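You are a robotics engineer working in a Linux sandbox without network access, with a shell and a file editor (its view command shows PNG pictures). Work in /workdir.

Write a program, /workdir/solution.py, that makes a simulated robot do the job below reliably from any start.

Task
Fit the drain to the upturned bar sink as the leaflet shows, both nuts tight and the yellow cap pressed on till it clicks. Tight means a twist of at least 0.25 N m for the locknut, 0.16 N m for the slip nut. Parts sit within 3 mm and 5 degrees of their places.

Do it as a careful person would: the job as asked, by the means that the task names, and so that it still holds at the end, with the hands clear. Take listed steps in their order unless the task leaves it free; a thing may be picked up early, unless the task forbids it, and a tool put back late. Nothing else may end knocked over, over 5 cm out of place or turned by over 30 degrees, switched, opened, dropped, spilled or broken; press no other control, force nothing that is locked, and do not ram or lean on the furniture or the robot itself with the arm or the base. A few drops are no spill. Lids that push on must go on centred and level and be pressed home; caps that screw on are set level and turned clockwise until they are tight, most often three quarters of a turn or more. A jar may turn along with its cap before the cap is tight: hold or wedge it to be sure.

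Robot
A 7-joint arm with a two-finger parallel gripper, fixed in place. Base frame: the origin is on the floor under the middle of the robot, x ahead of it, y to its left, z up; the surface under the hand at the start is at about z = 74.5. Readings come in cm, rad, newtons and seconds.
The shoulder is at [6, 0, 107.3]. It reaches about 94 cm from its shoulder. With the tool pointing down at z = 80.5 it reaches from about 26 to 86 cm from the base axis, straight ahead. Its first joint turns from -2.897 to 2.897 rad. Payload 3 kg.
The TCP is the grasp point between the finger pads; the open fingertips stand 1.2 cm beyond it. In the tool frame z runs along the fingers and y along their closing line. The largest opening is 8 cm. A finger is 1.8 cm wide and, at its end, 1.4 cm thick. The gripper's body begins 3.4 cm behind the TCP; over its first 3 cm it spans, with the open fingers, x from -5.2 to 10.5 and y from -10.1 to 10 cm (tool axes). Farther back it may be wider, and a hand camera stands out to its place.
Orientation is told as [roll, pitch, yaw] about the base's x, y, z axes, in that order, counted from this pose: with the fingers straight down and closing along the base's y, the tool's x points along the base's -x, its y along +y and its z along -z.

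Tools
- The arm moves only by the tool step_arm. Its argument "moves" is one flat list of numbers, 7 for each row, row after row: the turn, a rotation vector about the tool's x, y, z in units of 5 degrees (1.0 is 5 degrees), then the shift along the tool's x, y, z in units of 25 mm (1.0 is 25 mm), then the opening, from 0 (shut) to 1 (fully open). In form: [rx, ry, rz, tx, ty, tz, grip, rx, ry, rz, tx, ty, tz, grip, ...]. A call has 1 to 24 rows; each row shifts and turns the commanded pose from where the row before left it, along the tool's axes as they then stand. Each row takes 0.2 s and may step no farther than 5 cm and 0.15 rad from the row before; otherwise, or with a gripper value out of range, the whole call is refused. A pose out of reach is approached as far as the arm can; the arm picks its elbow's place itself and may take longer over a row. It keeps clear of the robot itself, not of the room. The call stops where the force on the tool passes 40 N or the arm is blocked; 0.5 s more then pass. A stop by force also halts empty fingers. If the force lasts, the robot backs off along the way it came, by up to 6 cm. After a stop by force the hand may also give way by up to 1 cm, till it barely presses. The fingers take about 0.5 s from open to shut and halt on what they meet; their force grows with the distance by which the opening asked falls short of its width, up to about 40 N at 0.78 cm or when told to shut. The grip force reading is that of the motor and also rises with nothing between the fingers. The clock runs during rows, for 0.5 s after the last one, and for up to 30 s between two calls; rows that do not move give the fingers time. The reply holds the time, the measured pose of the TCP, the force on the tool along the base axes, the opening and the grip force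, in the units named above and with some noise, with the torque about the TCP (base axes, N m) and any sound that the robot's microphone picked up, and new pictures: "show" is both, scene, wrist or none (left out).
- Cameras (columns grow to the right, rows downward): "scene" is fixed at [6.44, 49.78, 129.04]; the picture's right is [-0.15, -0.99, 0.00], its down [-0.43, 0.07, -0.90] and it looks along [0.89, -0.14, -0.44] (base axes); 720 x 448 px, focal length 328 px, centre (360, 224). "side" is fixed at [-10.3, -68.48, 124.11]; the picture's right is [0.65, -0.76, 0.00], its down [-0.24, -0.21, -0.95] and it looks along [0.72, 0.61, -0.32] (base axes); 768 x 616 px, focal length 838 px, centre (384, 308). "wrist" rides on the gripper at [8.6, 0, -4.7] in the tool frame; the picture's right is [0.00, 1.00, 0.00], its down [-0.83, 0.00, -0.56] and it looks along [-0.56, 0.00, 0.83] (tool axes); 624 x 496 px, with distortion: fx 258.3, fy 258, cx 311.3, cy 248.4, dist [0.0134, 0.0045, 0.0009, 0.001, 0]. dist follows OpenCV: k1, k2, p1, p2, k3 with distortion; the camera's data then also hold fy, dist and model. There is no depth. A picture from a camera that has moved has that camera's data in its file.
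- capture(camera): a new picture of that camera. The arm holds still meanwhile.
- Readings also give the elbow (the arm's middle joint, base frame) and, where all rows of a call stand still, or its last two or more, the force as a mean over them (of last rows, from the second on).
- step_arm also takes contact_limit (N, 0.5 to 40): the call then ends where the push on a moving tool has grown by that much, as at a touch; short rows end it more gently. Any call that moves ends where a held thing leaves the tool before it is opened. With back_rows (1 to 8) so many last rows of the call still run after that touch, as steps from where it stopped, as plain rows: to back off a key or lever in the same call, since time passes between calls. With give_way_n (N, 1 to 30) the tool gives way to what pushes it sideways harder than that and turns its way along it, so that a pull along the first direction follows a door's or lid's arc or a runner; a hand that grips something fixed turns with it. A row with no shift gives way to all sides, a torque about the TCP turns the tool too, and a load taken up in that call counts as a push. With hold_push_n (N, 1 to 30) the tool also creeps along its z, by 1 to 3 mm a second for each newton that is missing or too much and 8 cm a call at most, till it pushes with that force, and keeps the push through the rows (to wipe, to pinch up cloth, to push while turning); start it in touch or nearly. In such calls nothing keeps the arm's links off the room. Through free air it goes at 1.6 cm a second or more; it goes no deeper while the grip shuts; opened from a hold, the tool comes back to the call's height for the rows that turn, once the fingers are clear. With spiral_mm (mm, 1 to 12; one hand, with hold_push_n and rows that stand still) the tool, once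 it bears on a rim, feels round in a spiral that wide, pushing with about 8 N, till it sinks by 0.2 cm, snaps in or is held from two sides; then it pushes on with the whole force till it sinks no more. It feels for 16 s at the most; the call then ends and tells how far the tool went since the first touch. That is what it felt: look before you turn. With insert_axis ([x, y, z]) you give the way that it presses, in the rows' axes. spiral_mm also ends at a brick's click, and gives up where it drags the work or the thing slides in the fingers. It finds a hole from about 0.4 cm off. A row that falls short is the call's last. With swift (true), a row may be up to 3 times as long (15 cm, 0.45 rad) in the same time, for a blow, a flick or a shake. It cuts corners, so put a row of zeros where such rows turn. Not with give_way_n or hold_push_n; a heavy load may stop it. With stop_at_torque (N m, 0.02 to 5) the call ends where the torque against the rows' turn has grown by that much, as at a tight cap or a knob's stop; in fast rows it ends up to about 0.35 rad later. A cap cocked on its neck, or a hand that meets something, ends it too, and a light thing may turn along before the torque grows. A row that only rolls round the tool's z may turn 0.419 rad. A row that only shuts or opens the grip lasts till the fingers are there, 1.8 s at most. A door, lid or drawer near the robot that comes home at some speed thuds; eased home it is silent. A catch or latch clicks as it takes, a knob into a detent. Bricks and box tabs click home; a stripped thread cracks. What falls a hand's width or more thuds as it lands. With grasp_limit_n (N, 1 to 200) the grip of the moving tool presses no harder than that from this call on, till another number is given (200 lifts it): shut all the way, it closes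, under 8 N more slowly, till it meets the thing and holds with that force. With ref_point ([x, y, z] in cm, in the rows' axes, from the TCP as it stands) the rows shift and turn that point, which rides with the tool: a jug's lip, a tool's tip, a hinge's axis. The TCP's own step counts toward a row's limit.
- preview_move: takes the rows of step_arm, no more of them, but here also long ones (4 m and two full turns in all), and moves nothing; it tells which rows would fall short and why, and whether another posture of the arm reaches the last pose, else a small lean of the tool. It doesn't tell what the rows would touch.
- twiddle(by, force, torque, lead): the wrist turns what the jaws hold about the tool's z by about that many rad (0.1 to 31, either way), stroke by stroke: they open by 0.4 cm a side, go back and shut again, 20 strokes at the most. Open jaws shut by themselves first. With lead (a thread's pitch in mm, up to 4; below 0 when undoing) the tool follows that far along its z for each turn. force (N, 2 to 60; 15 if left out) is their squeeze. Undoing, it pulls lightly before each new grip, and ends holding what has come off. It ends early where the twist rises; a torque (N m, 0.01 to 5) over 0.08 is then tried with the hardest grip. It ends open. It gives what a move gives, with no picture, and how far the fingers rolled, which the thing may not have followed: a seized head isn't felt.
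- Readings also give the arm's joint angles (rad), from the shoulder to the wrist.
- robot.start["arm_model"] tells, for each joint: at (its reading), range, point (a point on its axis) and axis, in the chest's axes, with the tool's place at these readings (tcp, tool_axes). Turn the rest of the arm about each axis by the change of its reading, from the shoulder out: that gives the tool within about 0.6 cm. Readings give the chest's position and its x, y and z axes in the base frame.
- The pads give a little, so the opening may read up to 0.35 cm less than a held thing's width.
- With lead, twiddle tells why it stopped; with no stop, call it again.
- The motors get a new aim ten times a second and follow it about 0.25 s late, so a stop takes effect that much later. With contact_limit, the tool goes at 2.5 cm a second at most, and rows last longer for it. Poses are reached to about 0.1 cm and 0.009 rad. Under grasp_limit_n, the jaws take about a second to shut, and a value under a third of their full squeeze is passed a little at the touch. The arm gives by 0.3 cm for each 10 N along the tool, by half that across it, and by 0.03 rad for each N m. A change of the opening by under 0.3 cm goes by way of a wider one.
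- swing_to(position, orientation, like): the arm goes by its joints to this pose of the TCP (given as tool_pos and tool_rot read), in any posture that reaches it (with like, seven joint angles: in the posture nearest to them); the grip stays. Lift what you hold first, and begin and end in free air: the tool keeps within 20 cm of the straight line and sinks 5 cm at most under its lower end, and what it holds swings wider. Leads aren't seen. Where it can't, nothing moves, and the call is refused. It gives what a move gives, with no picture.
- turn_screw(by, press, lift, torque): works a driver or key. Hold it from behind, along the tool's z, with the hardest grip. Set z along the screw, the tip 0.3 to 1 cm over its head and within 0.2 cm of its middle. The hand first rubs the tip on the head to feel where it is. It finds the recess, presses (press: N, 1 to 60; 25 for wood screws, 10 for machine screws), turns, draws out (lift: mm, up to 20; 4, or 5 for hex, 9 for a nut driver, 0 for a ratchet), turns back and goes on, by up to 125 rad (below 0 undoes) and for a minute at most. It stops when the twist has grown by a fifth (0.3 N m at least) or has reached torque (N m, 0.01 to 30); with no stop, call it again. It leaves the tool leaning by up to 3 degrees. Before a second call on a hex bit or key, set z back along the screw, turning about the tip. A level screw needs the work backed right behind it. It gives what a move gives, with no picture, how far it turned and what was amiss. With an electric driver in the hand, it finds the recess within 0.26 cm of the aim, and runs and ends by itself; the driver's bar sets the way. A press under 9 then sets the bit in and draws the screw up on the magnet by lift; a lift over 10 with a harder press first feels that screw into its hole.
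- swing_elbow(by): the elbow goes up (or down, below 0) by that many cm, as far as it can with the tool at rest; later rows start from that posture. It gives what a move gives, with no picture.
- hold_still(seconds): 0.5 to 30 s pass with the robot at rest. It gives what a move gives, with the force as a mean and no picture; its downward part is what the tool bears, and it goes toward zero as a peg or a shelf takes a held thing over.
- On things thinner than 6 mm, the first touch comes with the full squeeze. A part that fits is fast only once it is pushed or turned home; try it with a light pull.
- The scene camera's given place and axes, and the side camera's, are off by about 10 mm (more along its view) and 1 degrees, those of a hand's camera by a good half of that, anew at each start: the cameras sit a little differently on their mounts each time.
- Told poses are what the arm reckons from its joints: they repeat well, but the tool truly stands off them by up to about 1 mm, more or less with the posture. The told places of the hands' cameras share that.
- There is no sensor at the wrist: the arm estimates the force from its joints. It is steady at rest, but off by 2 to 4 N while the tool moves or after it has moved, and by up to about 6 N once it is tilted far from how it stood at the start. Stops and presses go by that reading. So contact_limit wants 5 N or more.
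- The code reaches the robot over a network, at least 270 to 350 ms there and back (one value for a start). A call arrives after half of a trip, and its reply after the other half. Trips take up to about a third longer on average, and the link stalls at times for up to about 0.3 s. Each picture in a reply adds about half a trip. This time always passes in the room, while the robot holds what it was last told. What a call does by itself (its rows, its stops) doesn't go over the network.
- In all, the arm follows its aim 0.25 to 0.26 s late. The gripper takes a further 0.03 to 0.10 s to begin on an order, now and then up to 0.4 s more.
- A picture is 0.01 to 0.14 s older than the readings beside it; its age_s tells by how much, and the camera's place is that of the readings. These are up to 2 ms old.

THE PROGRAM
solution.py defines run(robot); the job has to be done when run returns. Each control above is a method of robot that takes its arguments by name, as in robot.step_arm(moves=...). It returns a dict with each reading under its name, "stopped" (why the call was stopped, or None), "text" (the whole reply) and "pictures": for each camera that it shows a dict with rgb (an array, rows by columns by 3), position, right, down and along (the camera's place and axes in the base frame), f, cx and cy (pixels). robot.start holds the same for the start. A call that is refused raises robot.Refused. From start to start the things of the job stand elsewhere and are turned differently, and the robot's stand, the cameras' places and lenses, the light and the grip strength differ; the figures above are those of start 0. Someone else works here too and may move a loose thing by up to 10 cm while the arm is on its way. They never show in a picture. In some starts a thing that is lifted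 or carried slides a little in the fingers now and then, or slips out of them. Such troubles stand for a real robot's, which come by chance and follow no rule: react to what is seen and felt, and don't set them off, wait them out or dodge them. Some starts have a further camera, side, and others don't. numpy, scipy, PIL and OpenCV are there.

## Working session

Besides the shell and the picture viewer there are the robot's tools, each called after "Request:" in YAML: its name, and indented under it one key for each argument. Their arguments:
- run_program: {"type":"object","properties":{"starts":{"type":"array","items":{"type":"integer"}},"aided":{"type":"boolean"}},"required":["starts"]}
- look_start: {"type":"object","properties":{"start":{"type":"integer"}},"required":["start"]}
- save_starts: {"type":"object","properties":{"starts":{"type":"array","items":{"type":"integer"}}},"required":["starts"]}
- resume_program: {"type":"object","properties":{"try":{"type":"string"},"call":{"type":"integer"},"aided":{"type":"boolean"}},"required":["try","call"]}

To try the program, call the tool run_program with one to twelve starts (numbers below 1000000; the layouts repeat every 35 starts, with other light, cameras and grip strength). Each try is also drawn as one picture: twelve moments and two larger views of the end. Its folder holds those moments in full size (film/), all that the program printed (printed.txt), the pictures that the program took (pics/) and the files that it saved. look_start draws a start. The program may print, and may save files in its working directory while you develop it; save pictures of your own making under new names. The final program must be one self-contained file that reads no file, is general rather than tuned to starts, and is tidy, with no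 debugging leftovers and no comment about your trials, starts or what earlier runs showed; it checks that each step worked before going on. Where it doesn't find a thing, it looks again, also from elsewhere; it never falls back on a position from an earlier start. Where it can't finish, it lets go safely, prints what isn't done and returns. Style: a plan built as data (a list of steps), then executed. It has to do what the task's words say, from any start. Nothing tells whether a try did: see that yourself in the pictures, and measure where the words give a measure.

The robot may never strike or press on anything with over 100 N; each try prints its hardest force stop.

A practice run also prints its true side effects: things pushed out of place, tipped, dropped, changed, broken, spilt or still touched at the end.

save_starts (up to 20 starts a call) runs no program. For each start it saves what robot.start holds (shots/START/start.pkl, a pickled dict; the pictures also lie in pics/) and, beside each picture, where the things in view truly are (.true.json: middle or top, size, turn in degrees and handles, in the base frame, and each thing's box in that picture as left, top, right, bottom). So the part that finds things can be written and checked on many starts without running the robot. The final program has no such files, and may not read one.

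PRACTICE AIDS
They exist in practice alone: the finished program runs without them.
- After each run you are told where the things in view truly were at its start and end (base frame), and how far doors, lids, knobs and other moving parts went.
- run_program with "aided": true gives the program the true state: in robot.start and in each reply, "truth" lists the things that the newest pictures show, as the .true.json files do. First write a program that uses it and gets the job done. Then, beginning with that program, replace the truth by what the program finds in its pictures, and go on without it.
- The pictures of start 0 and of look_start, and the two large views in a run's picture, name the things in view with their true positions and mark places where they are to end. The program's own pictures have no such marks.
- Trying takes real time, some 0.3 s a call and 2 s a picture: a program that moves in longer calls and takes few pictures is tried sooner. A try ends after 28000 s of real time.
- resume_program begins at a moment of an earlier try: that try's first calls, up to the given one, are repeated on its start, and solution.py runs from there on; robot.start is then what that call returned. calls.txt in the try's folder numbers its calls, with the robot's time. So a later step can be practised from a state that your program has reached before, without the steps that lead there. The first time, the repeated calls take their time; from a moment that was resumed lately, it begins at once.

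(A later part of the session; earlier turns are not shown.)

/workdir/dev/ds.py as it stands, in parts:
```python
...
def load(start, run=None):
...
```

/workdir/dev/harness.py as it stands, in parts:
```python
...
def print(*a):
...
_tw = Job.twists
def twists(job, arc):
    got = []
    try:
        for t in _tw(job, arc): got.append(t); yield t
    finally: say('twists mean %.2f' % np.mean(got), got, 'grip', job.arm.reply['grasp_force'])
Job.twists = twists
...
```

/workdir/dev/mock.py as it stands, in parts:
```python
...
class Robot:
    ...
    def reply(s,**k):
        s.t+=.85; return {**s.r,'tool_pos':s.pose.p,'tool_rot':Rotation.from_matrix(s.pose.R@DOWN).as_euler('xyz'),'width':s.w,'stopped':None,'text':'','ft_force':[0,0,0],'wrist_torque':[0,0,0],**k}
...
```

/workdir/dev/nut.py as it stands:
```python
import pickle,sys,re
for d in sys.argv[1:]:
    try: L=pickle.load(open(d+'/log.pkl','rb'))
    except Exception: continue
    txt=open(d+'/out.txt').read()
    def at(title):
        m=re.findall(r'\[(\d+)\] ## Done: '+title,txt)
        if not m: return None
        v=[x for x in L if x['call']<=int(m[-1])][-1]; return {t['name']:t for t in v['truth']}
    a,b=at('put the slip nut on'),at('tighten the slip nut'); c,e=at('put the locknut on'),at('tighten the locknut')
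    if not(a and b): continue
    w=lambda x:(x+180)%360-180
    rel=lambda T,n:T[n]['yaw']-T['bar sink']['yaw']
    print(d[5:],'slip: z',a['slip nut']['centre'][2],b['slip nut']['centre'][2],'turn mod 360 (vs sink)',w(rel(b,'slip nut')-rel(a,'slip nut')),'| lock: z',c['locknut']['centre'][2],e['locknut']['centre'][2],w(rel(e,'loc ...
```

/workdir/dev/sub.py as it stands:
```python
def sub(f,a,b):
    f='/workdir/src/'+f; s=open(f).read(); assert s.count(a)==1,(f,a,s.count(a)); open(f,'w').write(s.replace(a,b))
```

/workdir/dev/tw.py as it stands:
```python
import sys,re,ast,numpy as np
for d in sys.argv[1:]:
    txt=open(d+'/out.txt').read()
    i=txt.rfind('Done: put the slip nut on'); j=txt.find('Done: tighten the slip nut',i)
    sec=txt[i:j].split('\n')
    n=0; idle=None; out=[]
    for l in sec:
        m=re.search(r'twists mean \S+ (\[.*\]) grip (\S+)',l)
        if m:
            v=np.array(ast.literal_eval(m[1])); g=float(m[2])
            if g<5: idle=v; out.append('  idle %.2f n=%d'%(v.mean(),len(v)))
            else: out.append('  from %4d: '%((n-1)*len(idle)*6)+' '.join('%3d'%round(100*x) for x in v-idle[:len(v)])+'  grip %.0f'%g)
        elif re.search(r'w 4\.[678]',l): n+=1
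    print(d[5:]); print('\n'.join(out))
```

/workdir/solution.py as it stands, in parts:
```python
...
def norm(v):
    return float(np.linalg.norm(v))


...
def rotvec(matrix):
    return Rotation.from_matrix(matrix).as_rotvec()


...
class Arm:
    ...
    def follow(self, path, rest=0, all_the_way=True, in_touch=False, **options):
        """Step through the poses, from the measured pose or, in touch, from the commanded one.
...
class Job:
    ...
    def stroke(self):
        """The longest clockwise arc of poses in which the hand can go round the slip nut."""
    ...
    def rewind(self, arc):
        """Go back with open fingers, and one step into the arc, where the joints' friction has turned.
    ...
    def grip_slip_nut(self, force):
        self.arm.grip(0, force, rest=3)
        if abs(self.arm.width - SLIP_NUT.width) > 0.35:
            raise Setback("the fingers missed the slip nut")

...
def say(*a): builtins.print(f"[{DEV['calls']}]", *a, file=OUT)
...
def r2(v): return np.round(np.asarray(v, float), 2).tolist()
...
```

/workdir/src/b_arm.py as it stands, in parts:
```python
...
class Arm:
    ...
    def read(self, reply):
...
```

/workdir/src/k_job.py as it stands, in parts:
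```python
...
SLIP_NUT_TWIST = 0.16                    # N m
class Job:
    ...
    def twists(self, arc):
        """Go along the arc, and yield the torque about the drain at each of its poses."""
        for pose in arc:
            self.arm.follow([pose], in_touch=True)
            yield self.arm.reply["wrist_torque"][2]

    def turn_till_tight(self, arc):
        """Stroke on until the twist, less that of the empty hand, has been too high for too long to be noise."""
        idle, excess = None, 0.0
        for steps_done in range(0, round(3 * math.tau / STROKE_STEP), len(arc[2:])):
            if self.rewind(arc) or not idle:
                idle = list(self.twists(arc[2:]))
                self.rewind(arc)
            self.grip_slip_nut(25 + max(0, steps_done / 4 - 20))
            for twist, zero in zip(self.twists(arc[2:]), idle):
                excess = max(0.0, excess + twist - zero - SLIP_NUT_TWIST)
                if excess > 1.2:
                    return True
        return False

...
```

```bash
cd /workdir; cat src/b_arm.py; sed -n 335,380p runs/048_start726/calls.txt; python3 - <<'E'
import pickle,numpy as np
J=pickle.load(open('runs/048_start726/joints.pkl','rb'))
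for c,q,p,r in J:
    if 282<=c<=379: print(c,np.round(q,2),p,r)
E
```

```text
# ---------------------------------------------------------------- the arm

STRAIGHT = 0.467                         # the fourth joint's angle with the arm at full stretch
LINK = 5.5                               # the radius of the forearm and the wrist


class Chain:
    """The arm's kinematics, to tell beforehand what it can reach and where its links go."""

    def __init__(self, start):
        model = start["arm_model"]
        chest = Pose(np.array(start["chest position"]), np.array(start["chest axes"]).T)
        self.at = np.array(model["at"])
        self.low, self.high = np.array(model["range"]).T
        self.points = chest(model["point"])
        self.axes = np.array([unit(chest.R @ axis) for axis in model["axis"]])
        self.tool = chest @ Pose(np.array(model["tcp"]), np.array(model["tool_axes"]).T)
        self.shoulder = self.points[0]

    def forward(self, q):
        """The tool's pose, and a point and the direction of each joint's axis."""
        R, t, points, axes = np.eye(3), np.zeros(3), [], []
        for point, axis, change in zip(self.points, self.axes, q - self.at):
            points.append(R @ point + t)
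            axes.append(R @ axis)
            R = R @ turn(axis * change)
            t = points[-1] - R @ point
        return Pose(t, R) @ self.tool, np.array(points), np.array(axes)

    def bearing(self, point):
        return math.atan2(point[1] - self.shoulder[1], point[0] - self.shoulder[0])

    def solve(self, goal, margin=0.1):
        """Joint angles, elbow up, that reach the goal with a margin to the limits; or None."""
        if norm(goal.back(21).p - self.shoulder) > 81:
            return None
        q = np.array([self.bearing(goal.back(15).p), 0.5, 0, 1.6, 0, 1.3, (self.low[6] + self.high[6]) / 2])
        for joint, column in ((4, 2), (5, 2), (6, 0)):
            pose, _, axes = self.forward(q)
            have, want = np.cross(axes[joint], pose.R[:, column]), np.cross(axes[joint], goal.R[:, column])
            q[joint] += math.atan2(np.cross(have, want) @ axes[joint], have @ want)
        low, high = self.low + margin, self.high - margin
        low[3] = STRAIGHT + 0.05
        free = np.array([1, 1, 0.15, 1, 1, 1, 1])
        for _ in range(30):
            q = np.clip(q, low, high)
            pose, points, axes = self.forward(q)
            error = np.r_[goal.p - pose.p, 25 * rotvec(goal.R @ pose.R.T)]
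            if norm(error) < 0.1:
                return q
            jacobian = np.vstack([np.cross(axes, pose.p - points).T, 25 * axes.T]) * free
            step = free * (jacobian.T @ np.linalg.solve(jacobian @ jacobian.T + np.eye(6), error))
            q = q + step * min(1, 0.5 / np.abs(step).max())
        return None

    def links(self, q):
        """Points along the middle of the forearm and the wrist."""
        pose, points, axes = self.forward(q)
        fork = [points[5] + out * axes[5] - back * axes[4] for out, back in ((4, 0), (8, 0), (6.5, 6), (4, 12))]
        return np.vstack([np.linspace(points[3], points[5], 8), fork, [pose.back(d).p for d in (13, 17, 21, 25)]])


def box_points(low, high, spacing=1.4):
    """Points on the faces of a box."""
    points = grid(*(np.linspace(a, b, math.ceil((b - a) / spacing) + 1) for a, b in zip(low, high)))
    return points[(np.isclose(points, low) | np.isclose(points, high)).any(1)]


HAND = np.vstack([box_points((-2.2, -10.1, -5.0), (2.2, 10.1, -3.45)),
                  box_points((-3.2, -10.1, -10.0), (3.2, 10.1, -5.0), 2.0),
                  box_points((-5.2, -2.0, -9.0), (-3.2, 2.0, -4.6)),
                  box_points((7.3, -1.6, -9.0), (10.6, 1.6, -4.6)),
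                  box_points((3.2, -1.2, -11.0), (7.3, 1.2, -7.0))])


def finger_points(width):
    """Points on the two fingers, in the tool's frame: an array of 2 x n x 3."""
    one = np.array([(x, width / 2 + share * thickness, z)
                    for z, thickness in ((TIP, 1.4), (0.3, 1.4), (-0.6, 1.5), (-2.0, 2.1), (-3.4, 2.7))
                    for x in (-0.9, 0, 0.9) for share in (0, 0.5, 1)])
    return np.array([one, one * [1, -1, 1]])


def hand_points(width):
    return np.vstack([HAND, *finger_points(width)])


class Arm:
    """Moves the tool through absolute poses, and keeps the newest readings."""

    def __init__(self, robot):
        self.robot = robot
        self.chain = Chain(robot.start)
        self.opening = 8.0
        self.held = None                 # the part between the fingers
        self.hold = None                 # its pose in the tool's frame
        self.clicks = 0
        self.read(robot.start)

    def read(self, reply):
        self.reply = reply
        self.pose = Pose(np.array(reply["tool_pos"], float),
                         Rotation.from_euler("xyz", reply["tool_rot"]).as_matrix() @ DOWN)
        self.aim = self.pose             # the commanded pose, which in touch is not the measured one
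        self.joints = np.array(reply["joint angles"])
        self.width = reply["width"]
        self.clicks += any(line.startswith("heard") and ("snap" in line or "click" in line)
                           for line in reply["text"].splitlines())
        return reply

    def follow(self, path, rest=0, all_the_way=True, in_touch=False, **options):
        """Step through the poses, from the measured pose or, in touch, from the commanded one.
        True if a contact limit, given in the options, ended it."""
        path = list(path) + [path[-1]] * rest
        while path:
            moves, before = [], self.aim if in_touch else self.pose
            path = before.towards(path[0], 4.9, 0.148) + path[1:]
            for pose in path[:24]:
                moves += [*rotvec(before.R.T @ pose.R) / deg(5),
                          *before.R.T @ (pose.p - before.p) / 2.5, self.opening / 8]
                before = pose
            path = path[24:]
            why = self.read(self.robot.step_arm(moves=[float(m) for m in moves], **options))["stopped"]
            if why and "contact_limit" in options and "the force on the tool" in why:
                return True
            if why and "left the tool" in why:
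                raise Slipped("the part slipped out of the fingers")
            if why:
                raise Setback("the arm was stopped: " + why)
            if norm(self.pose.p - before.p) > 3.0:
                if all_the_way:
                    raise Setback("the arm fell short")
                break
            self.aim = before
        return False

    def go(self, goal, step=4.5, rest=0):
        self.follow(self.pose.towards(goal, step), rest)

    def settle(self, goal, within=0.04):
        """Go to a pose in free air and trim off what is left of the error."""
        for _ in range(5):
            self.go(goal, step=2.0)
            if norm(self.pose.p - goal.p) < within:
                break

    def feel(self, goal, limit=7.0):
        """Creep to the goal; True if the tool met something on the way."""
        return self.follow(self.pose.towards(goal, step=0.25), contact_limit=limit)

    def nudge(self, by=(0, 0, 0), rest=0, **options):
        return self.follow([self.aim.shifted(np.asarray(by, float))], rest, in_touch=True, **options)

    def grip(self, opening, force=200, rest=2):
        self.opening = opening
        self.nudge(rest=rest, grasp_limit_n=force)
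335 826.5 s step_arm
336 829.8 s step_arm
337 832.2 s step_arm
338 835.4 s step_arm
339 836.8 s step_arm
340 840.1 s step_arm
341 841.1 s step_arm
342 842.1 s step_arm
343 843.1 s step_arm
344 844.2 s step_arm
345 845.2 s step_arm
346 846.2 s step_arm
347 847.2 s step_arm
348 848.3 s step_arm
349 849.3 s step_arm
350 850.3 s step_arm
351 851.5 s step_arm
352 852.5 s step_arm
353 853.7 s step_arm
354 857.1 s step_arm
355 859.5 s step_arm
356 860.5 s step_arm
357 861.5 s step_arm
358 862.6 s step_arm
359 863.7 s step_arm
360 864.7 s step_arm
361 865.8 s step_arm
362 866.8 s step_arm
363 867.8 s step_arm
364 868.9 s step_arm
365 869.9 s step_arm
366 870.9 s step_arm
367 871.9 s step_arm
368 873.4 s step_arm
369 876.6 s step_arm
370 877.8 s step_arm
371 880.2 s step_arm
372 881.2 s step_arm
373 882.3 s step_arm
374 883.3 s step_arm
375 884.3 s step_arm
376 885.3 s step_arm
377 887.0 s step_arm
378 888.6 s step_arm
379 889.8 s step_arm
380 892.1 s step_arm
282 [ 0.11  0.94 -0.57  1.34  1.29  2.01  0.66] [69.18, 1.18, 92.71] [-0.003, 1.223, -1.274]
283 [ 0.25  0.88 -0.57  1.51  1.31  1.91  0.62] [67.24, 7.66, 90.45] [-0.004, 1.223, -1.265]
284 [ 0.25  0.88 -0.57  1.51  1.31  1.91  0.62] [67.23, 7.63, 90.45] [-0.004, 1.223, -1.267]
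285 [ 0.27  0.83 -0.58  1.62  1.37  1.83  0.63] [67.16, 7.54, 90.43] [-0.007, 1.227, -1.377]
286 [ 0.27  0.82 -0.58  1.62  1.36  1.83  0.63] [67.11, 7.55, 90.45] [-0.002, 1.225, -1.372]
287 [ 0.6   0.39 -0.55  2.3   2.51  0.88  0.49] [66.63, 7.76, 90.42] [-0.007, 1.223, -2.634]
288 [ 0.6   0.39 -0.55  2.3   2.51  0.88  0.49] [66.67, 7.79, 90.46] [-0.007, 1.223, -2.634]
289 [ 0.27  0.82 -0.58  1.62  1.36  1.83  0.63] [67.05, 7.5, 90.41] [-0.011, 1.225, -1.379]
290 [ 0.28  0.83 -0.6   1.61  1.38  1.84  0.63] [67.28, 7.63, 90.47] [-0.005, 1.222, -1.374]
291 [ 0.29  0.83 -0.6   1.62  1.38  1.83  0.63] [67.17, 7.59, 90.45] [-0.007, 1.218, -1.379]
292 [ 0.59  0.39 -0.55  2.3   2.52  0.88  0.48] [66.73, 7.82, 90.42] [0.006, 1.223, -2.625]
293 [ 0.59  0.39 -0.55  2.29  2.52  0.88  0.48] [66.73, 7.82, 90.42] [0.006, 1.223, -2.623]
294 [ 0.27  0.82 -0.58  1.62  1.36  1.82  0.63] [67.23, 7.55, 90.42] [0.003, 1.216, -1.37]
295 [ 0.27  0.82 -0.58  1.62  1.36  1.82  0.63] [67.2, 7.55, 90.43] [0.007, 1.215, -1.367]
296 [ 0.61  0.4  -0.56  2.3   2.51  0.88  0.49] [66.7, 7.77, 90.39] [0.007, 1.222, -2.618]
297 [ 0.61  0.4  -0.56  2.3   2.51  0.88  0.49] [66.74, 7.78, 90.46] [0.009, 1.222, -2.616]
298 [ 0.28  0.83 -0.58  1.62  1.37  1.83  0.63] [67.25, 7.57, 90.33] [0.005, 1.22, -1.367]
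299 [ 0.28  0.83 -0.58  1.62  1.37  1.83  0.63] [67.2, 7.56, 90.47] [0.01, 1.22, -1.36]
300 [ 0.58  0.39 -0.53  2.29  2.51  0.88  0.48] [66.75, 7.78, 90.44] [0.009, 1.225, -2.62]
301 [ 0.58  0.39 -0.53  2.29  2.52  0.88  0.48] [66.76, 7.77, 90.44] [0.011, 1.225, -2.618]
302 [ 0.26  0.82 -0.56  1.62  1.35  1.81  0.63] [67.16, 7.53, 90.4] [0.003, 1.216, -1.368]
303 [ 0.26  0.82 -0.56  1.62  1.35  1.81  0.63] [67.2, 7.53, 90.43] [0.007, 1.216, -1.367]
304 [ 0.58  0.39 -0.53  2.3   2.52  0.88  0.48] [66.73, 7.76, 90.38] [0.009, 1.227, -2.621]
305 [ 0.58  0.39 -0.54  2.3   2.52  0.88  0.48] [66.66, 7.68, 90.43] [0.01, 1.227, -2.62]
306 [ 0.26  0.82 -0.57  1.63  1.36  1.82  0.62] [67.12, 7.42, 90.4] [0.013, 1.217, -1.361]
307 [ 0.26  0.82 -0.56  1.62  1.36  1.82  0.63] [67.25, 7.63, 90.34] [-0.007, 1.223, -1.375]
308 [ 0.26  0.82 -0.56  1.62  1.35  1.82  0.63] [67.22, 7.62, 90.38] [-0.002, 1.222, -1.368]
309 [ 0.58  0.39 -0.54  2.29  2.52  0.88  0.48] [66.81, 7.81, 90.37] [-0.003, 1.224, -2.634]
310 [ 0.58  0.39 -0.54  2.29  2.51  0.87  0.48] [66.73, 7.86, 90.48] [-0.003, 1.224, -2.634]
311 [ 0.26  0.82 -0.57  1.62  1.36  1.82  0.63] [67.25, 7.56, 90.35] [-0.003, 1.222, -1.377]
312 [ 0.26  0.82 -0.57  1.62  1.36  1.82  0.63] [67.22, 7.57, 90.37] [-0.002, 1.222, -1.372]
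313 [ 0.56  0.39 -0.51  2.29  2.51  0.87  0.48] [66.74, 7.79, 90.35] [0.003, 1.222, -2.625]
314 [ 0.56  0.39 -0.51  2.29  2.51  0.87  0.48] [66.75, 7.79, 90.45] [0.003, 1.224, -2.623]
315 [ 0.25  0.82 -0.55  1.62  1.35  1.82  0.63] [67.15, 7.58, 90.4] [0.003, 1.222, -1.36]
316 [ 0.25  0.81 -0.55  1.62  1.35  1.81  0.63] [67.22, 7.54, 90.41] [0.002, 1.22, -1.372]
317 [ 0.57  0.39 -0.53  2.29  2.5   0.88  0.48] [66.74, 7.76, 90.39] [0.002, 1.22, -2.62]
318 [ 0.57  0.39 -0.52  2.29  2.51  0.87  0.48] [66.72, 7.77, 90.28] [0.002, 1.22, -2.625]
319 [ 0.24  0.81 -0.54  1.62  1.34  1.81  0.63] [67.13, 7.46, 90.45] [-0.004, 1.22, -1.374]
320 [ 0.24  0.81 -0.54  1.62  1.34  1.8   0.64] [67.2, 7.46, 90.48] [0.002, 1.218, -1.37]
321 [ 0.56  0.38 -0.51  2.3   2.51  0.87  0.47] [66.67, 7.72, 90.43] [0.005, 1.223, -2.623]
322 [ 0.56  0.38 -0.51  2.3   2.51  0.87  0.47] [66.67, 7.72, 90.43] [0.005, 1.224, -2.622]
323 [ 0.25  0.81 -0.55  1.62  1.35  1.81  0.63] [67.11, 7.49, 90.46] [0.005, 1.222, -1.365]
324 [ 0.25  0.81 -0.55  1.62  1.35  1.81  0.63] [67.19, 7.49, 90.44] [0.007, 1.22, -1.361]
325 [ 0.53  0.38 -0.49  2.3   2.51  0.88  0.46] [66.67, 7.72, 90.4] [0.007, 1.229, -2.618]
326 [ 0.53  0.38 -0.49  2.3   2.51  0.88  0.46] [66.68, 7.69, 90.43] [0.009, 1.229, -2.616]
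327 [ 0.23  0.81 -0.53  1.62  1.34  1.8   0.63] [67.16, 7.44, 90.45] [0.007, 1.22, -1.363]
328 [ 0.23  0.8  -0.53  1.62  1.34  1.8   0.63] [67.17, 7.45, 90.45] [0.005, 1.218, -1.365]
329 [ 0.55  0.38 -0.5   2.3   2.51  0.88  0.47] [66.63, 7.72, 90.42] [0.011, 1.228, -2.618]
330 [ 0.55  0.38 -0.51  2.3   2.51  0.88  0.47] [66.61, 7.66, 90.42] [0.009, 1.228, -2.62]
331 [ 0.24  0.81 -0.55  1.62  1.34  1.81  0.62] [67.16, 7.36, 90.45] [0.019, 1.218, -1.349]
332 [ 0.24  0.81 -0.54  1.63  1.34  1.8   0.63] [67.09, 7.64, 90.37] [-0.002, 1.223, -1.375]
333 [ 0.24  0.81 -0.54  1.62  1.34  1.8   0.63] [67.14, 7.63, 90.36] [-0.004, 1.222, -1.375]
334 [ 0.53  0.38 -0.48  2.29  2.52  0.86  0.46] [66.76, 7.82, 90.3] [-0.003, 1.224, -2.639]
335 [ 0.53  0.38 -0.48  2.29  2.52  0.86  0.46] [66.76, 7.82, 90.3] [0.0, 1.224, -2.635]
336 [ 0.21  0.79 -0.5   1.63  1.32  1.78  0.63] [67.13, 7.58, 90.39] [0.009, 1.222, -1.366]
337 [ 0.21  0.79 -0.5   1.63  1.32  1.78  0.64] [67.15, 7.57, 90.39] [0.005, 1.22, -1.37]
338 [ 0.52  0.38 -0.47  2.29  2.51  0.86  0.46] [66.71, 7.77, 90.35] [-0.005, 1.223, -2.635]
339 [ 0.52  0.38 -0.47  2.29  2.51  0.86  0.46] [66.64, 7.77, 90.39] [-0.004, 1.223, -2.634]
340 [ 0.21  0.79 -0.49  1.63  1.32  1.78  0.64] [67.08, 7.54, 90.35] [0.0, 1.224, -1.377]
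341 [ 0.25  0.75 -0.52  1.72  1.4   1.72  0.64] [67.05, 7.51, 90.39] [0.002, 1.224, -1.475]
342 [ 0.27  0.7  -0.52  1.82  1.46  1.63  0.65] [66.96, 7.55, 90.36] [0.009, 1.218, -1.576]
343 [ 0.29  0.65 -0.52  1.9   1.53  1.55  0.65] [66.91, 7.56, 90.34] [0.004, 1.22, -1.686]
344 [ 0.31  0.61 -0.52  1.97  1.6   1.47  0.65] [66.9, 7.5, 90.41] [0.004, 1.22, -1.786]
345 [ 0.33  0.56 -0.52  2.04  1.68  1.39  0.65] [66.91, 7.55, 90.42] [0.004, 1.222, -1.89]
346 [ 0.35  0.52 -0.51  2.1   1.77  1.31  0.64] [66.85, 7.6, 90.43] [0.002, 1.222, -1.997]
347 [ 0.37  0.48 -0.5   2.16  1.87  1.22  0.63] [66.79, 7.54, 90.37] [-0.002, 1.222, -2.109]
348 [ 0.39  0.45 -0.48  2.2   1.98  1.14  0.61] [66.81, 7.59, 90.39] [-0.002, 1.223, -2.209]
349 [ 0.41  0.42 -0.47  2.24  2.09  1.07  0.58] [66.69, 7.63, 90.38] [-0.002, 1.223, -2.316]
350 [ 0.43  0.4  -0.45  2.26  2.22  0.99  0.55] [66.67, 7.64, 90.35] [-0.003, 1.224, -2.422]
351 [ 0.49  0.39 -0.48  2.29  2.37  0.93  0.51] [66.62, 7.75, 90.36] [-0.007, 1.223, -2.531]
352 [ 0.51  0.38 -0.47  2.3   2.51  0.86  0.46] [66.58, 7.75, 90.33] [-0.003, 1.222, -2.634]
353 [ 0.51  0.38 -0.47  2.3   2.51  0.86  0.46] [66.57, 7.77, 90.34] [-0.005, 1.222, -2.634]
354 [ 0.21  0.79 -0.49  1.63  1.32  1.78  0.64] [67.07, 7.54, 90.4] [0.003, 1.218, -1.372]
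355 [ 0.21  0.79 -0.49  1.63  1.31  1.78  0.64] [67.16, 7.56, 90.4] [0.005, 1.217, -1.365]
356 [ 0.23  0.74 -0.49  1.73  1.38  1.69  0.64] [67.11, 7.55, 90.4] [0.003, 1.216, -1.477]
357 [ 0.27  0.7  -0.52  1.82  1.46  1.63  0.65] [67.04, 7.55, 90.39] [0.005, 1.218, -1.581]
358 [ 0.29  0.65 -0.52  1.9   1.52  1.54  0.65] [67.0, 7.56, 90.38] [0.006, 1.218, -1.684]
359 [ 0.3   0.6  -0.52  1.97  1.6   1.47  0.65] [66.97, 7.53, 90.36] [0.009, 1.218, -1.782]
360 [ 0.32  0.56 -0.51  2.04  1.68  1.38  0.65] [66.93, 7.55, 90.36] [0.01, 1.218, -1.887]
361 [ 0.35  0.52 -0.5   2.1   1.77  1.3   0.64] [66.86, 7.59, 90.39] [0.014, 1.218, -1.986]
362 [ 0.36  0.48 -0.49  2.16  1.87  1.22  0.62] [66.82, 7.61, 90.38] [0.014, 1.218, -2.091]
363 [ 0.39  0.45 -0.48  2.2   1.97  1.14  0.6 ] [66.77, 7.64, 90.36] [0.014, 1.218, -2.196]
364 [ 0.41  0.42 -0.46  2.24  2.09  1.06  0.58] [66.74, 7.66, 90.36] [0.014, 1.22, -2.3]
365 [ 0.43  0.4  -0.45  2.26  2.22  0.98  0.54] [66.73, 7.69, 90.36] [0.012, 1.22, -2.409]
366 [ 0.48  0.39 -0.47  2.28  2.37  0.92  0.5 ] [66.7, 7.73, 90.36] [0.012, 1.22, -2.517]
367 [ 0.51  0.38 -0.46  2.29  2.51  0.86  0.45] [66.65, 7.77, 90.37] [0.012, 1.22, -2.62]
368 [ 0.5   0.37 -0.46  2.3   2.51  0.86  0.45] [66.55, 7.73, 90.37] [0.012, 1.22, -2.618]
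369 [ 0.2   0.79 -0.48  1.63  1.31  1.77  0.64] [66.99, 7.5, 90.37] [-0.01, 1.22, -1.382]
370 [ 0.21  0.8  -0.5   1.62  1.32  1.78  0.64] [67.28, 7.52, 90.46] [0.014, 1.217, -1.358]
371 [ 0.21  0.8  -0.5   1.62  1.32  1.79  0.63] [67.2, 7.54, 90.37] [0.012, 1.224, -1.358]
372 [ 0.23  0.75 -0.5   1.72  1.38  1.71  0.64] [67.16, 7.53, 90.37] [0.01, 1.225, -1.468]
373 [ 0.25  0.7  -0.5   1.81  1.45  1.63  0.65] [67.1, 7.5, 90.38] [0.016, 1.225, -1.566]
374 [ 0.26  0.65 -0.5   1.89  1.52  1.55  0.65] [67.06, 7.51, 90.37] [0.021, 1.227, -1.665]
375 [ 0.28  0.6  -0.5   1.97  1.59  1.47  0.64] [67.02, 7.51, 90.38] [0.023, 1.227, -1.765]
376 [ 0.3   0.56 -0.49  2.04  1.68  1.38  0.64] [66.98, 7.53, 90.37] [0.026, 1.224, -1.873]
377 [ 0.3   0.56 -0.49  2.04  1.68  1.38  0.64] [67.01, 7.53, 90.43] [0.029, 1.223, -1.869]
378 [ 0.26  0.5  -0.57  2.08  1.58  1.46  0.64] [64.86, 1.39, 92.8] [0.029, 1.223, -1.869]
379 [ 0.26  0.5  -0.57  2.08  1.57  1.47  0.64] [64.91, 1.28, 92.78] [0.029, 1.223, -1.869]
```

```bash
cd /workdir; cat > dev/x726.py <<'E'
RESUME = ('048_start726', 275)
def EXPERIMENT(job):
    arm = job.arm; arm.opening = 0
    arc = job.stroke(); say('arc', len(arc), r2(arc[0].p), r2(arm.pose.p))
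    k = min(range(len(arc)), key=lambda i: norm(rotvec(arc[i].R.T @ arm.pose.R))); say('k', k)
    arm.aim = arc[k]
    def nut(r):
        t = {x['name']: x for x in r.get('truth') or []}
        return [(t[n]['yaw'], t[n]['centre']) for n in ('slip nut', 'bar sink') if n in t]
    def steps(poses, tag):
        for p in poses:
            arm.follow([p], in_touch=True, show='wrist')
            r = arm.reply; say(tag, r['tool_pos'], 'F', r['ft_force'], 'T', r['wrist_torque'], 'w', r['width'], r['grasp_force'], nut(r))
    steps(arc[k + 1:], 'on')
    job.rewind(arc); steps(arc[2:], 'idle')
    job.rewind(arc); job.grip_slip_nut(25); steps(arc[2:], 'more')
E
dev/build dev/x726.py; grep -n "RESUME" solution.py | head
```

```text
2020 solution.py
1923:MAX_SETBACKS, MAX_TIME, RESUME, EXPERIMENT = 7, 1700, None, None
1964:    if RESUME:
1970:        DEV['calls'] = RESUME[1]
1989:    if RESUME: DEV['state'] = pickle.load(open(f'/workdir/runs/{RESUME[0]}/states.pkl', 'rb'))[RESUME[1]]; spy.start = DEV['state']['start']
2005:RESUME = ('048_start726', 275)
```

Request:
resume_program:
  try: "048_start726"
  call: 376
  aided: true

```text
start 726: the program ran to its end; ended at 937 s after 36 calls; force stops 0; side effects: drain slip is still touched; picture: runs/049_start726/film.png
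truly, at the start (base frame, cm): rubber gasket middle [59.5, 27.0, 76.6], turned -90.0 degrees; friction ring middle [69.0, 27.0, 76.6], turned -90.0 degrees; flanged washer middle [68.8, -23.6, 75.9], turned -17.0 degrees; tailpiece middle [49.0, -2.2, 78.7], turned 74.0 degrees; locknut middle [68.9, 46.0, 75.0], turned -78.0 degrees; slip nut middle [65.1, -11.2, 76.6], turned -64.0 degrees; test cap middle [51.4, -16.8, 75.3], turned 67.0 degrees; bar sink middle [67.0, 8.0, 82.9], turned -90.0 degrees; sink jig board middle [67.0, 8.0, 75.7], turned -90.0 degrees
truly, at the end (base frame, cm): rubber gasket middle [67.1, 8.0, 86.6], turned -93.0 degrees; friction ring middle [67.2, 8.1, 86.9], turned -93.0 degrees; flanged washer middle [67.2, 8.0, 90.5], turned -17.0 degrees; tailpiece middle [67.2, 8.0, 94.4], turned 73.0 degrees; locknut middle [67.1, 8.0, 87.5], turned -85.0 degrees; slip nut middle [67.1, 8.0, 89.9], turned -61.0 degrees; test cap middle [51.4, -16.8, 75.3], turned 67.0 degrees; bar sink middle [67.1, 8.0, 82.9], turned -93.0 degrees; sink jig board middle [67.1, 8.0, 75.7], turned -90.0 degrees; drain leaflet middle [93.0, 40.9, 87.8], turned -88.0 degrees
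ABORT
```

```bash
cd /workdir; cut -c1-220 runs/049_start726/out.txt
```

```text
[275] arc 14 [67.23, 7.54, 90.4] [66.98, 7.54, 90.38]
[275] k 6
[276] on [66.94, 7.57, 90.38] F [0.2, -0.8, 0.9] T [-0.38, 0.08, 0.35] w 4.78 25.7 [(-24.0, [67.1, 8.0, 89.9]), (-92.0, [67.1, 8.0, 82.9])]
[277] on [66.9, 7.59, 90.36] F [1.7, -0.6, 0.5] T [-0.26, 0.19, 0.46] w 4.78 26.0 [(-30.0, [67.1, 8.0, 89.9]), (-92.0, [67.1, 8.0, 82.9])]
[278] on [66.86, 7.62, 90.36] F [0.3, -1.6, 0.5] T [-0.27, -0.02, 0.37] w 4.78 26.0 [(-36.0, [67.1, 8.0, 89.9]), (-92.0, [67.1, 8.0, 82.9])]
[279] on [66.83, 7.65, 90.36] F [0.2, 0.3, -0.7] T [-0.32, -0.19, 0.2] w 4.78 25.5 [(-42.0, [67.1, 8.0, 89.9]), (-92.0, [67.1, 8.0, 82.9])]
[280] on [66.8, 7.68, 90.36] F [2.0, -0.3, -0.2] T [-0.19, -0.03, 0.22] w 4.78 26.5 [(-48.0, [67.1, 8.0, 89.9]), (-92.0, [67.1, 8.0, 82.9])]
[281] on [66.79, 7.73, 90.37] F [2.2, -0.8, -4.0] T [-0.19, -0.08, 0.27] w 4.78 26.6 [(-53.0, [67.1, 8.0, 89.9]), (-93.0, [67.1, 8.0, 82.9])]
[282] on [66.79, 7.77, 90.38] F [2.3, -1.7, -2.5] T [-0.1, -0.02, 0.6] w 4.78 25.9 [(-59.0, [67.1, 8.0, 89.9]), (-93.0, [67.1, 8.0, 82.9])]
[283]   . step_ [66.74, 7.78, 90.38] F [2.1, 1.7, -1.0] Tz 0.13 w 6.58
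[285] idle [67.13, 7.48, 90.41] F [2.6, 1.1, -0.5] T [-0.46, 0.26, 0.31] w 6.58 0.0 [(-59.0, [67.1, 8.0, 89.9]), (-93.0, [67.1, 8.0, 82.9])]
[286] idle [67.13, 7.45, 90.38] F [2.0, -0.8, 1.1] T [-0.59, 0.17, 0.21] w 6.58 0.0 [(-59.0, [67.1, 8.0, 89.9]), (-93.0, [67.1, 8.0, 82.9])]
[287] idle [67.13, 7.51, 90.36] F [2.3, -0.6, 1.3] T [-0.53, 0.21, 0.34] w 6.58 0.1 [(-59.0, [67.1, 8.0, 89.9]), (-93.0, [67.1, 8.0, 82.9])]
[288] idle [67.06, 7.42, 90.4] F [0.9, -0.9, -0.8] T [-0.17, 0.01, 0.28] w 6.58 0.0 [(-59.0, [67.1, 8.0, 89.9]), (-93.0, [67.1, 8.0, 82.9])]
[289] idle [66.95, 7.53, 90.42] F [1.0, 2.2, -0.2] T [-0.43, -0.03, 0.17] w 6.58 0.0 [(-59.0, [67.1, 8.0, 89.9]), (-93.0, [67.1, 8.0, 82.9])]
[290] idle [66.98, 7.54, 90.45] F [0.9, 2.9, -1.5] T [-0.29, 0.04, -0.02] w 6.58 0.1 [(-59.0, [67.1, 8.0, 89.9]), (-93.0, [67.1, 8.0, 82.9])]
[291] idle [66.91, 7.53, 90.42] F [0.4, 2.4, -1.6] T [-0.34, -0.06, 0.04] w 6.58 0.0 [(-59.0, [67.1, 8.0, 89.9]), (-93.0, [67.1, 8.0, 82.9])]
[292] idle [66.85, 7.6, 90.42] F [1.0, 3.4, -1.2] T [-0.32, -0.06, 0.1] w 6.58 0.0 [(-59.0, [67.1, 8.0, 89.9]), (-93.0, [67.1, 8.0, 82.9])]
[293] idle [66.8, 7.62, 90.4] F [1.8, 2.2, -0.6] T [-0.28, -0.08, 0.11] w 6.58 0.0 [(-59.0, [67.1, 8.0, 89.9]), (-93.0, [67.1, 8.0, 82.9])]
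[294] idle [66.74, 7.68, 90.38] F [1.3, 0.8, 0.6] T [-0.36, 0.0, 0.14] w 6.58 0.0 [(-59.0, [67.1, 8.0, 89.9]), (-93.0, [67.1, 8.0, 82.9])]
[295] idle [66.74, 7.67, 90.4] F [0.9, 0.0, -0.1] T [-0.4, -0.03, 0.17] w 6.58 0.2 [(-59.0, [67.1, 8.0, 89.9]), (-93.0, [67.1, 8.0, 82.9])]
[296] idle [66.72, 7.7, 90.38] F [2.0, 0.7, -0.8] T [-0.22, -0.15, 0.29] w 6.58 0.2 [(-59.0, [67.1, 8.0, 89.9]), (-93.0, [67.1, 8.0, 82.9])]
[297]   . step_ [66.72, 7.69, 90.38] F [2.1, 0.7, -0.8] Tz 0.3 w 6.58
[299]   . step_ [67.21, 7.47, 90.42] F [1.6, 1.0, 1.2] Tz 0.23 w 4.78
[300] more [67.16, 7.44, 90.43] F [4.4, 0.8, 0.3] T [-0.47, 0.26, 0.63] w 4.8 22.1 [(-61.0, [67.1, 8.0, 89.9]), (-93.0, [67.1, 8.0, 82.9])]
[301] more [67.09, 7.55, 90.41] F [1.7, 4.1, 1.9] T [-0.56, 0.27, 0.32] w 4.75 20.1 [(-61.0, [67.1, 8.0, 89.9]), (-93.0, [67.1, 8.0, 82.9])]
[302] more [67.04, 7.36, 90.41] F [2.3, 0.3, 1.2] T [-0.52, 0.27, 0.75] w 4.7 24.1 [(-61.0, [67.1, 8.0, 89.9]), (-93.0, [67.1, 8.0, 82.9])]
[303] more [67.02, 7.55, 90.39] F [3.0, 2.2, -0.4] T [-0.32, 0.11, 0.75] w 4.75 27.1 [(-61.0, [67.1, 8.0, 89.9]), (-93.0, [67.1, 8.0, 82.9])]
[304] more [67.03, 7.76, 90.4] F [6.3, 4.2, 0.1] T [-0.37, -0.01, 0.6] w 4.78 26.6 [(-61.0, [67.1, 8.0, 89.9]), (-93.0, [67.1, 8.0, 82.9])]
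[305] more [66.94, 7.58, 90.39] F [-0.1, 2.6, 0.7] T [-0.4, 0.17, 0.31] w 4.72 25.3 [(-61.0, [67.1, 8.0, 89.9]), (-93.0, [67.1, 8.0, 82.9])]
[306] more [66.86, 7.53, 90.39] F [1.6, 2.7, -0.7] T [-0.23, 0.0, 0.96] w 4.72 24.7 [(-61.0, [67.1, 8.0, 89.9]), (-93.0, [67.1, 8.0, 82.9])]
[307] more [66.79, 7.51, 90.37] F [-2.0, 1.0, 0.2] T [-0.35, 0.0, 0.66] w 4.78 27.0 [(-61.0, [67.1, 8.0, 89.9]), (-93.0, [67.1, 8.0, 82.9])]
[308] more [66.57, 7.36, 90.35] F [-4.4, 0.0, 0.0] T [-0.28, 0.01, 0.64] w 4.75 26.1 [(-61.0, [67.1, 8.0, 89.9]), (-93.0, [67.1, 8.0, 82.9])]
[309] more [66.57, 7.48, 90.38] F [-5.5, 0.2, 2.1] T [-0.34, 0.06, 0.39] w 4.72 24.6 [(-61.0, [67.1, 8.0, 89.9]), (-93.0, [67.1, 8.0, 82.9])]
[310] more [66.69, 7.64, 90.38] F [0.5, 1.4, 1.6] T [-0.36, 0.05, 0.92] w 4.72 25.5 [(-61.0, [67.1, 8.0, 89.9]), (-93.0, [67.1, 8.0, 82.9])]
[311] more [66.85, 7.8, 90.37] F [6.1, 1.8, 0.2] T [-0.26, 0.04, 0.86] w 4.78 26.9 [(-61.0, [67.1, 8.0, 89.9]), (-93.0, [67.1, 8.0, 82.9])]
[311] ABORT
[311] END sim 936 s, cpu 1 s, pics 0
```

```bash
cd /workdir
python3 dev/nut.py runs/04[0-7]_start* | cut -c1-130; grep -h -A12 "Done: put the locknut" runs/048_start725/out.txt | cut -c1-260;  grep -h -A12 "Done: put the locknut" runs/048_start724/out.txt | cut -c1-260
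```

```text
040_start43 slip: z 90.6 89.9 turn mod 360 (vs sink) 1.0 | lock: z 88.4 87.5 -10.0 | sink -47.0 -48.0 strokes 19
040_start50 slip: z 90.6 89.9 turn mod 360 (vs sink) 0.0 | lock: z 88.4 87.5 -9.0 | sink -93.0 -94.0 strokes 16
040_start52 slip: z 90.6 89.9 turn mod 360 (vs sink) 0.0 | lock: z 88.4 87.5 -7.0 | sink -93.0 -93.0 strokes 16
040_start54 slip: z 90.6 89.9 turn mod 360 (vs sink) 0.0 | lock: z 88.4 87.5 -7.0 | sink -48.0 -49.0 strokes 16
040_start56 slip: z 90.6 89.9 turn mod 360 (vs sink) -1.0 | lock: z 88.4 87.5 -9.0 | sink -93.0 -93.0 strokes 16
040_start57 slip: z 90.6 89.9 turn mod 360 (vs sink) 0.0 | lock: z 88.4 87.5 -7.0 | sink -48.0 -48.0 strokes 16
040_start58 slip: z 90.6 89.9 turn mod 360 (vs sink) 0.0 | lock: z 88.4 87.5 -9.0 | sink -93.0 -93.0 strokes 16
040_start59 slip: z 90.6 89.9 turn mod 360 (vs sink) 1.0 | lock: z 88.4 87.5 -7.0 | sink -47.0 -48.0 strokes 19
041_start61 slip: z 90.6 89.9 turn mod 360 (vs sink) 1.0 | lock: z 88.4 87.5 -7.0 | sink -92.0 -95.0 strokes 21
041_start62 slip: z 90.6 89.9 turn mod 360 (vs sink) 0.0 | lock: z 88.4 87.5 -7.0 | sink -93.0 -93.0 strokes 16
041_start63 slip: z 90.6 89.9 turn mod 360 (vs sink) 0.0 | lock: z 88.4 87.5 -6.0 | sink -93.0 -93.0 strokes 17
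041_start64 slip: z 90.6 89.9 turn mod 360 (vs sink) 0.0 | lock: z 88.4 87.5 -7.0 | sink -93.0 -93.0 strokes 16
041_start66 slip: z 90.6 89.9 turn mod 360 (vs sink) -1.0 | lock: z 88.4 87.5 -6.0 | sink -93.0 -94.0 strokes 17
041_start67 slip: z 90.6 89.9 turn mod 360 (vs sink) -1.0 | lock: z 88.4 87.5 -9.0 | sink -93.0 -93.0 strokes 16
041_start69 slip: z 90.6 89.9 turn mod 360 (vs sink) 0.0 | lock: z 88.4 87.5 -7.0 | sink -93.0 -94.0 strokes 21
046_start700 slip: z 90.6 89.9 turn mod 360 (vs sink) 0.0 | lock: z 88.4 87.5 -7.0 | sink -93.0 -93.0 strokes 16
046_start701 slip: z 90.6 89.9 turn mod 360 (vs sink) 0.0 | lock: z 88.4 87.5 -7.0 | sink -48.0 -48.0 strokes 16
046_start702 slip: z 90.6 89.9 turn mod 360 (vs sink) 0.0 | lock: z 88.4 87.5 -8.0 | sink -48.0 -48.0 strokes 19
046_start703 slip: z 90.6 89.9 turn mod 360 (vs sink) 0.0 | lock: z 88.4 87.5 -9.0 | sink -48.0 -48.0 strokes 16
046_start704 slip: z 90.6 89.9 turn mod 360 (vs sink) 0.0 | lock: z 88.4 87.5 -8.0 | sink -93.0 -93.0 strokes 17
046_start705 slip: z 90.6 89.9 turn mod 360 (vs sink) 0.0 | lock: z 88.4 87.5 -9.0 | sink -93.0 -93.0 strokes 16
046_start706 slip: z 90.6 89.9 turn mod 360 (vs sink) 0.0 | lock: z 88.4 87.5 -9.0 | sink -48.0 -48.0 strokes 17
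046_start707 slip: z 90.6 89.9 turn mod 360 (vs sink) 0.0 | lock: z 88.4 87.5 -6.0 | sink -48.0 -48.0 strokes 19
046_start708 slip: z 90.6 89.9 turn mod 360 (vs sink) 0.0 | lock: z 88.4 87.5 -9.0 | sink -47.0 -47.0 strokes 19
047_start709 slip: z 90.6 89.9 turn mod 360 (vs sink) 0.0 | lock: z 88.4 87.5 -7.0 | sink -47.0 -48.0 strokes 16
047_start710 slip: z 90.6 89.9 turn mod 360 (vs sink) 0.0 | lock: z 88.4 87.5 -8.0 | sink -48.0 -48.0 strokes 16
047_start711 slip: z 90.6 89.9 turn mod 360 (vs sink) 0.0 | lock: z 88.4 87.5 -9.0 | sink -93.0 -93.0 strokes 16
047_start712 slip: z 90.6 89.9 turn mod 360 (vs sink) 0.0 | lock: z 88.4 87.5 -7.0 | sink -93.0 -93.0 strokes 16
047_start713 slip: z 90.6 89.9 turn mod 360 (vs sink) 0.0 | lock: z 88.4 87.5 -8.0 | sink -93.0 -93.0 strokes 16
047_start714 slip: z 90.6 89.9 turn mod 360 (vs sink) 0.0 | lock: z 88.4 87.5 -10.0 | sink -93.0 -93.0 strokes 16
047_start715 slip: z 90.6 89.9 turn mod 360 (vs sink) 0.0 | lock: z 88.4 87.5 -6.0 | sink -93.0 -93.0 strokes 16
047_start716 slip: z 90.6 89.9 turn mod 360 (vs sink) 0.0 | lock: z 88.4 87.5 -10.0 | sink -48.0 -48.0 strokes 17
047_start717 slip: z 90.6 89.9 turn mod 360 (vs sink) 0.0 | lock: z 88.4 87.5 -7.0 | sink -93.0 -93.0 strokes 16
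[159] ## Done: put the locknut on
[161] sink q 0.88 [48.78, 53.13, 86.06] [48.8, 53.1]
[166] recheck q 0.88 [48.78, 53.13, 89.24]
[168]   . twidd [48.78, 53.07, 89.06] F [-0.8, 0.4, -0.6] Tz -0.17 w 7.17 fingers rolled: 6.283 strokes: 3
[170]   . twidd [48.78, 53.11, 88.97] F [-0.3, -1.5, 0.6] Tz 0.01 w 7.17 fingers rolled: 6.283 strokes: 3
[172]   . twidd [48.77, 53.11, 88.63] F [-0.3, -1.0, -0.6] Tz 0.08 w 7.17 fingers rolled: 6.283 strokes: 3
[174]   . twidd [48.8, 53.01, 88.45] F [-0.1, -1.1, 0.4] Tz -0.03 w 7.17 fingers rolled: 6.283 strokes: 3
[176]   . twidd [48.83, 53.16, 88.43] F [-0.1, 1.1, -0.5] Tz 0.01 w 7.19 fingers rolled: 0.367 strokes: 2 stopped: the twist at the wrist rose to the torque asked for
[177]   . step_ [48.84, 53.16, 88.43] F [-0.2, 1.5, -0.5] Tz 0.0 w 7.99
[180] sink q 0.95 [48.81, 53.03, 86.02] [48.8, 53.0]
[182] sink q 0.83 [48.79, 53.04, 86.06] [48.8, 53.0]
[182] inspect locknut q 0.83 [48.8, 53.02, 87.44] tilt 0.3 ERR [-0.0, 0.02, -0.06] truetilt 0
[182] ## Done: tighten the locknut
[160] ## Done: put the locknut on
[162] sink q 0.81 [52.27, 56.53, 86.09] [52.3, 56.5]
[167] recheck q 0.81 [52.27, 56.53, 89.34]
[169]   . twidd [52.31, 56.49, 89.19] F [-1.9, 0.9, -0.3] Tz -0.18 w 7.18 fingers rolled: 6.283 strokes: 3
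[171]   . twidd [52.23, 56.54, 88.99] F [-0.5, 0.8, -0.2] Tz 0.01 w 7.18 fingers rolled: 6.283 strokes: 3
[173]   . twidd [52.26, 56.56, 88.71] F [-0.8, 1.9, 0.6] Tz -0.13 w 7.18 fingers rolled: 6.283 strokes: 3
[175]   . twidd [52.34, 56.46, 88.5] F [-1.1, 2.9, 1.4] Tz -0.08 w 7.18 fingers rolled: 6.283 strokes: 3
[177]   . twidd [52.23, 56.52, 88.54] F [-1.8, 1.8, -2.1] Tz -0.18 w 7.22 fingers rolled: 0.175 strokes: 2 stopped: the twist at the wrist rose to the torque asked for
[178]   . step_ [52.23, 56.52, 88.53] F [-1.8, 1.9, -1.8] Tz -0.18 w 8.0
[181] sink q 0.86 [52.23, 56.5, 86.13] [52.3, 56.5]
[183] sink q 0.91 [52.26, 56.53, 86.09] [52.3, 56.5]
[183] inspect locknut q 0.76 [52.25, 56.49, 87.52] tilt 0.4 ERR [-0.05, -0.01, 0.02] truetilt 0
[183] ## Done: tighten the locknut
```

```bash
cd /workdir/dev; python3 - <<'E'
from sub import sub
sub('k_job.py','''        """Stroke on until the twist, less that of the empty hand, has been too high for too long to be noise."""
        idle, excess = None, 0.0
''','''        """Stroke on until the twist, less that of the empty hand, has been too high for too long to be noise,
        and the opening jumps as the pads slip over the nut's ribs."""
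        idle, excess, jumps = None, 0.0, 0
''')
sub('k_job.py','''            for twist, zero in zip(self.twists(arc[2:]), idle):
                excess = max(0.0, excess + twist - zero - SLIP_NUT_TWIST)
                if excess > 1.2:
                    return True
''','''            width = self.arm.width
            for twist, zero in zip(self.twists(arc[2:]), idle):
                excess = max(0.0, excess + twist - zero - SLIP_NUT_TWIST)
                jumps = jumps + (abs(self.arm.width - width) > 0.04) if excess else 0
                width = self.arm.width
                if excess > (1.2 if jumps >= 2 else 3.5):
                    return True
''')
s=open('harness.py').read()
s=s.replace('''    got = []
    try:
        for t in _tw(job, arc): got.append(t); yield t
    finally: say('twists mean %.2f' % np.mean(got), got, 'grip', job.arm.reply['grasp_force'])''','''    got, ws = [], [job.arm.width]
    try:
        for t in _tw(job, arc): got.append(t); ws.append(job.arm.width); yield t
    finally: say('twists mean %.2f' % np.mean(got), got, 'grip', job.arm.reply['grasp_force'], 'W', ','.join(map(str, ws)))''')
open('harness.py','w').write(s)
s=open('tw.py').read()
s=s.replace("+'  grip %.0f'%g)","+'  grip %.0f'%g+('\\n         dW: '+' '.join('%3d'%round(100*x) for x in np.diff([float(w) for w in l.split(' W ')[1].split(',')])) if ' W ' in l else ''))")
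open('tw.py','w').write(s)
E
cd ..; dev/build
```

```text
2008 solution.py
```

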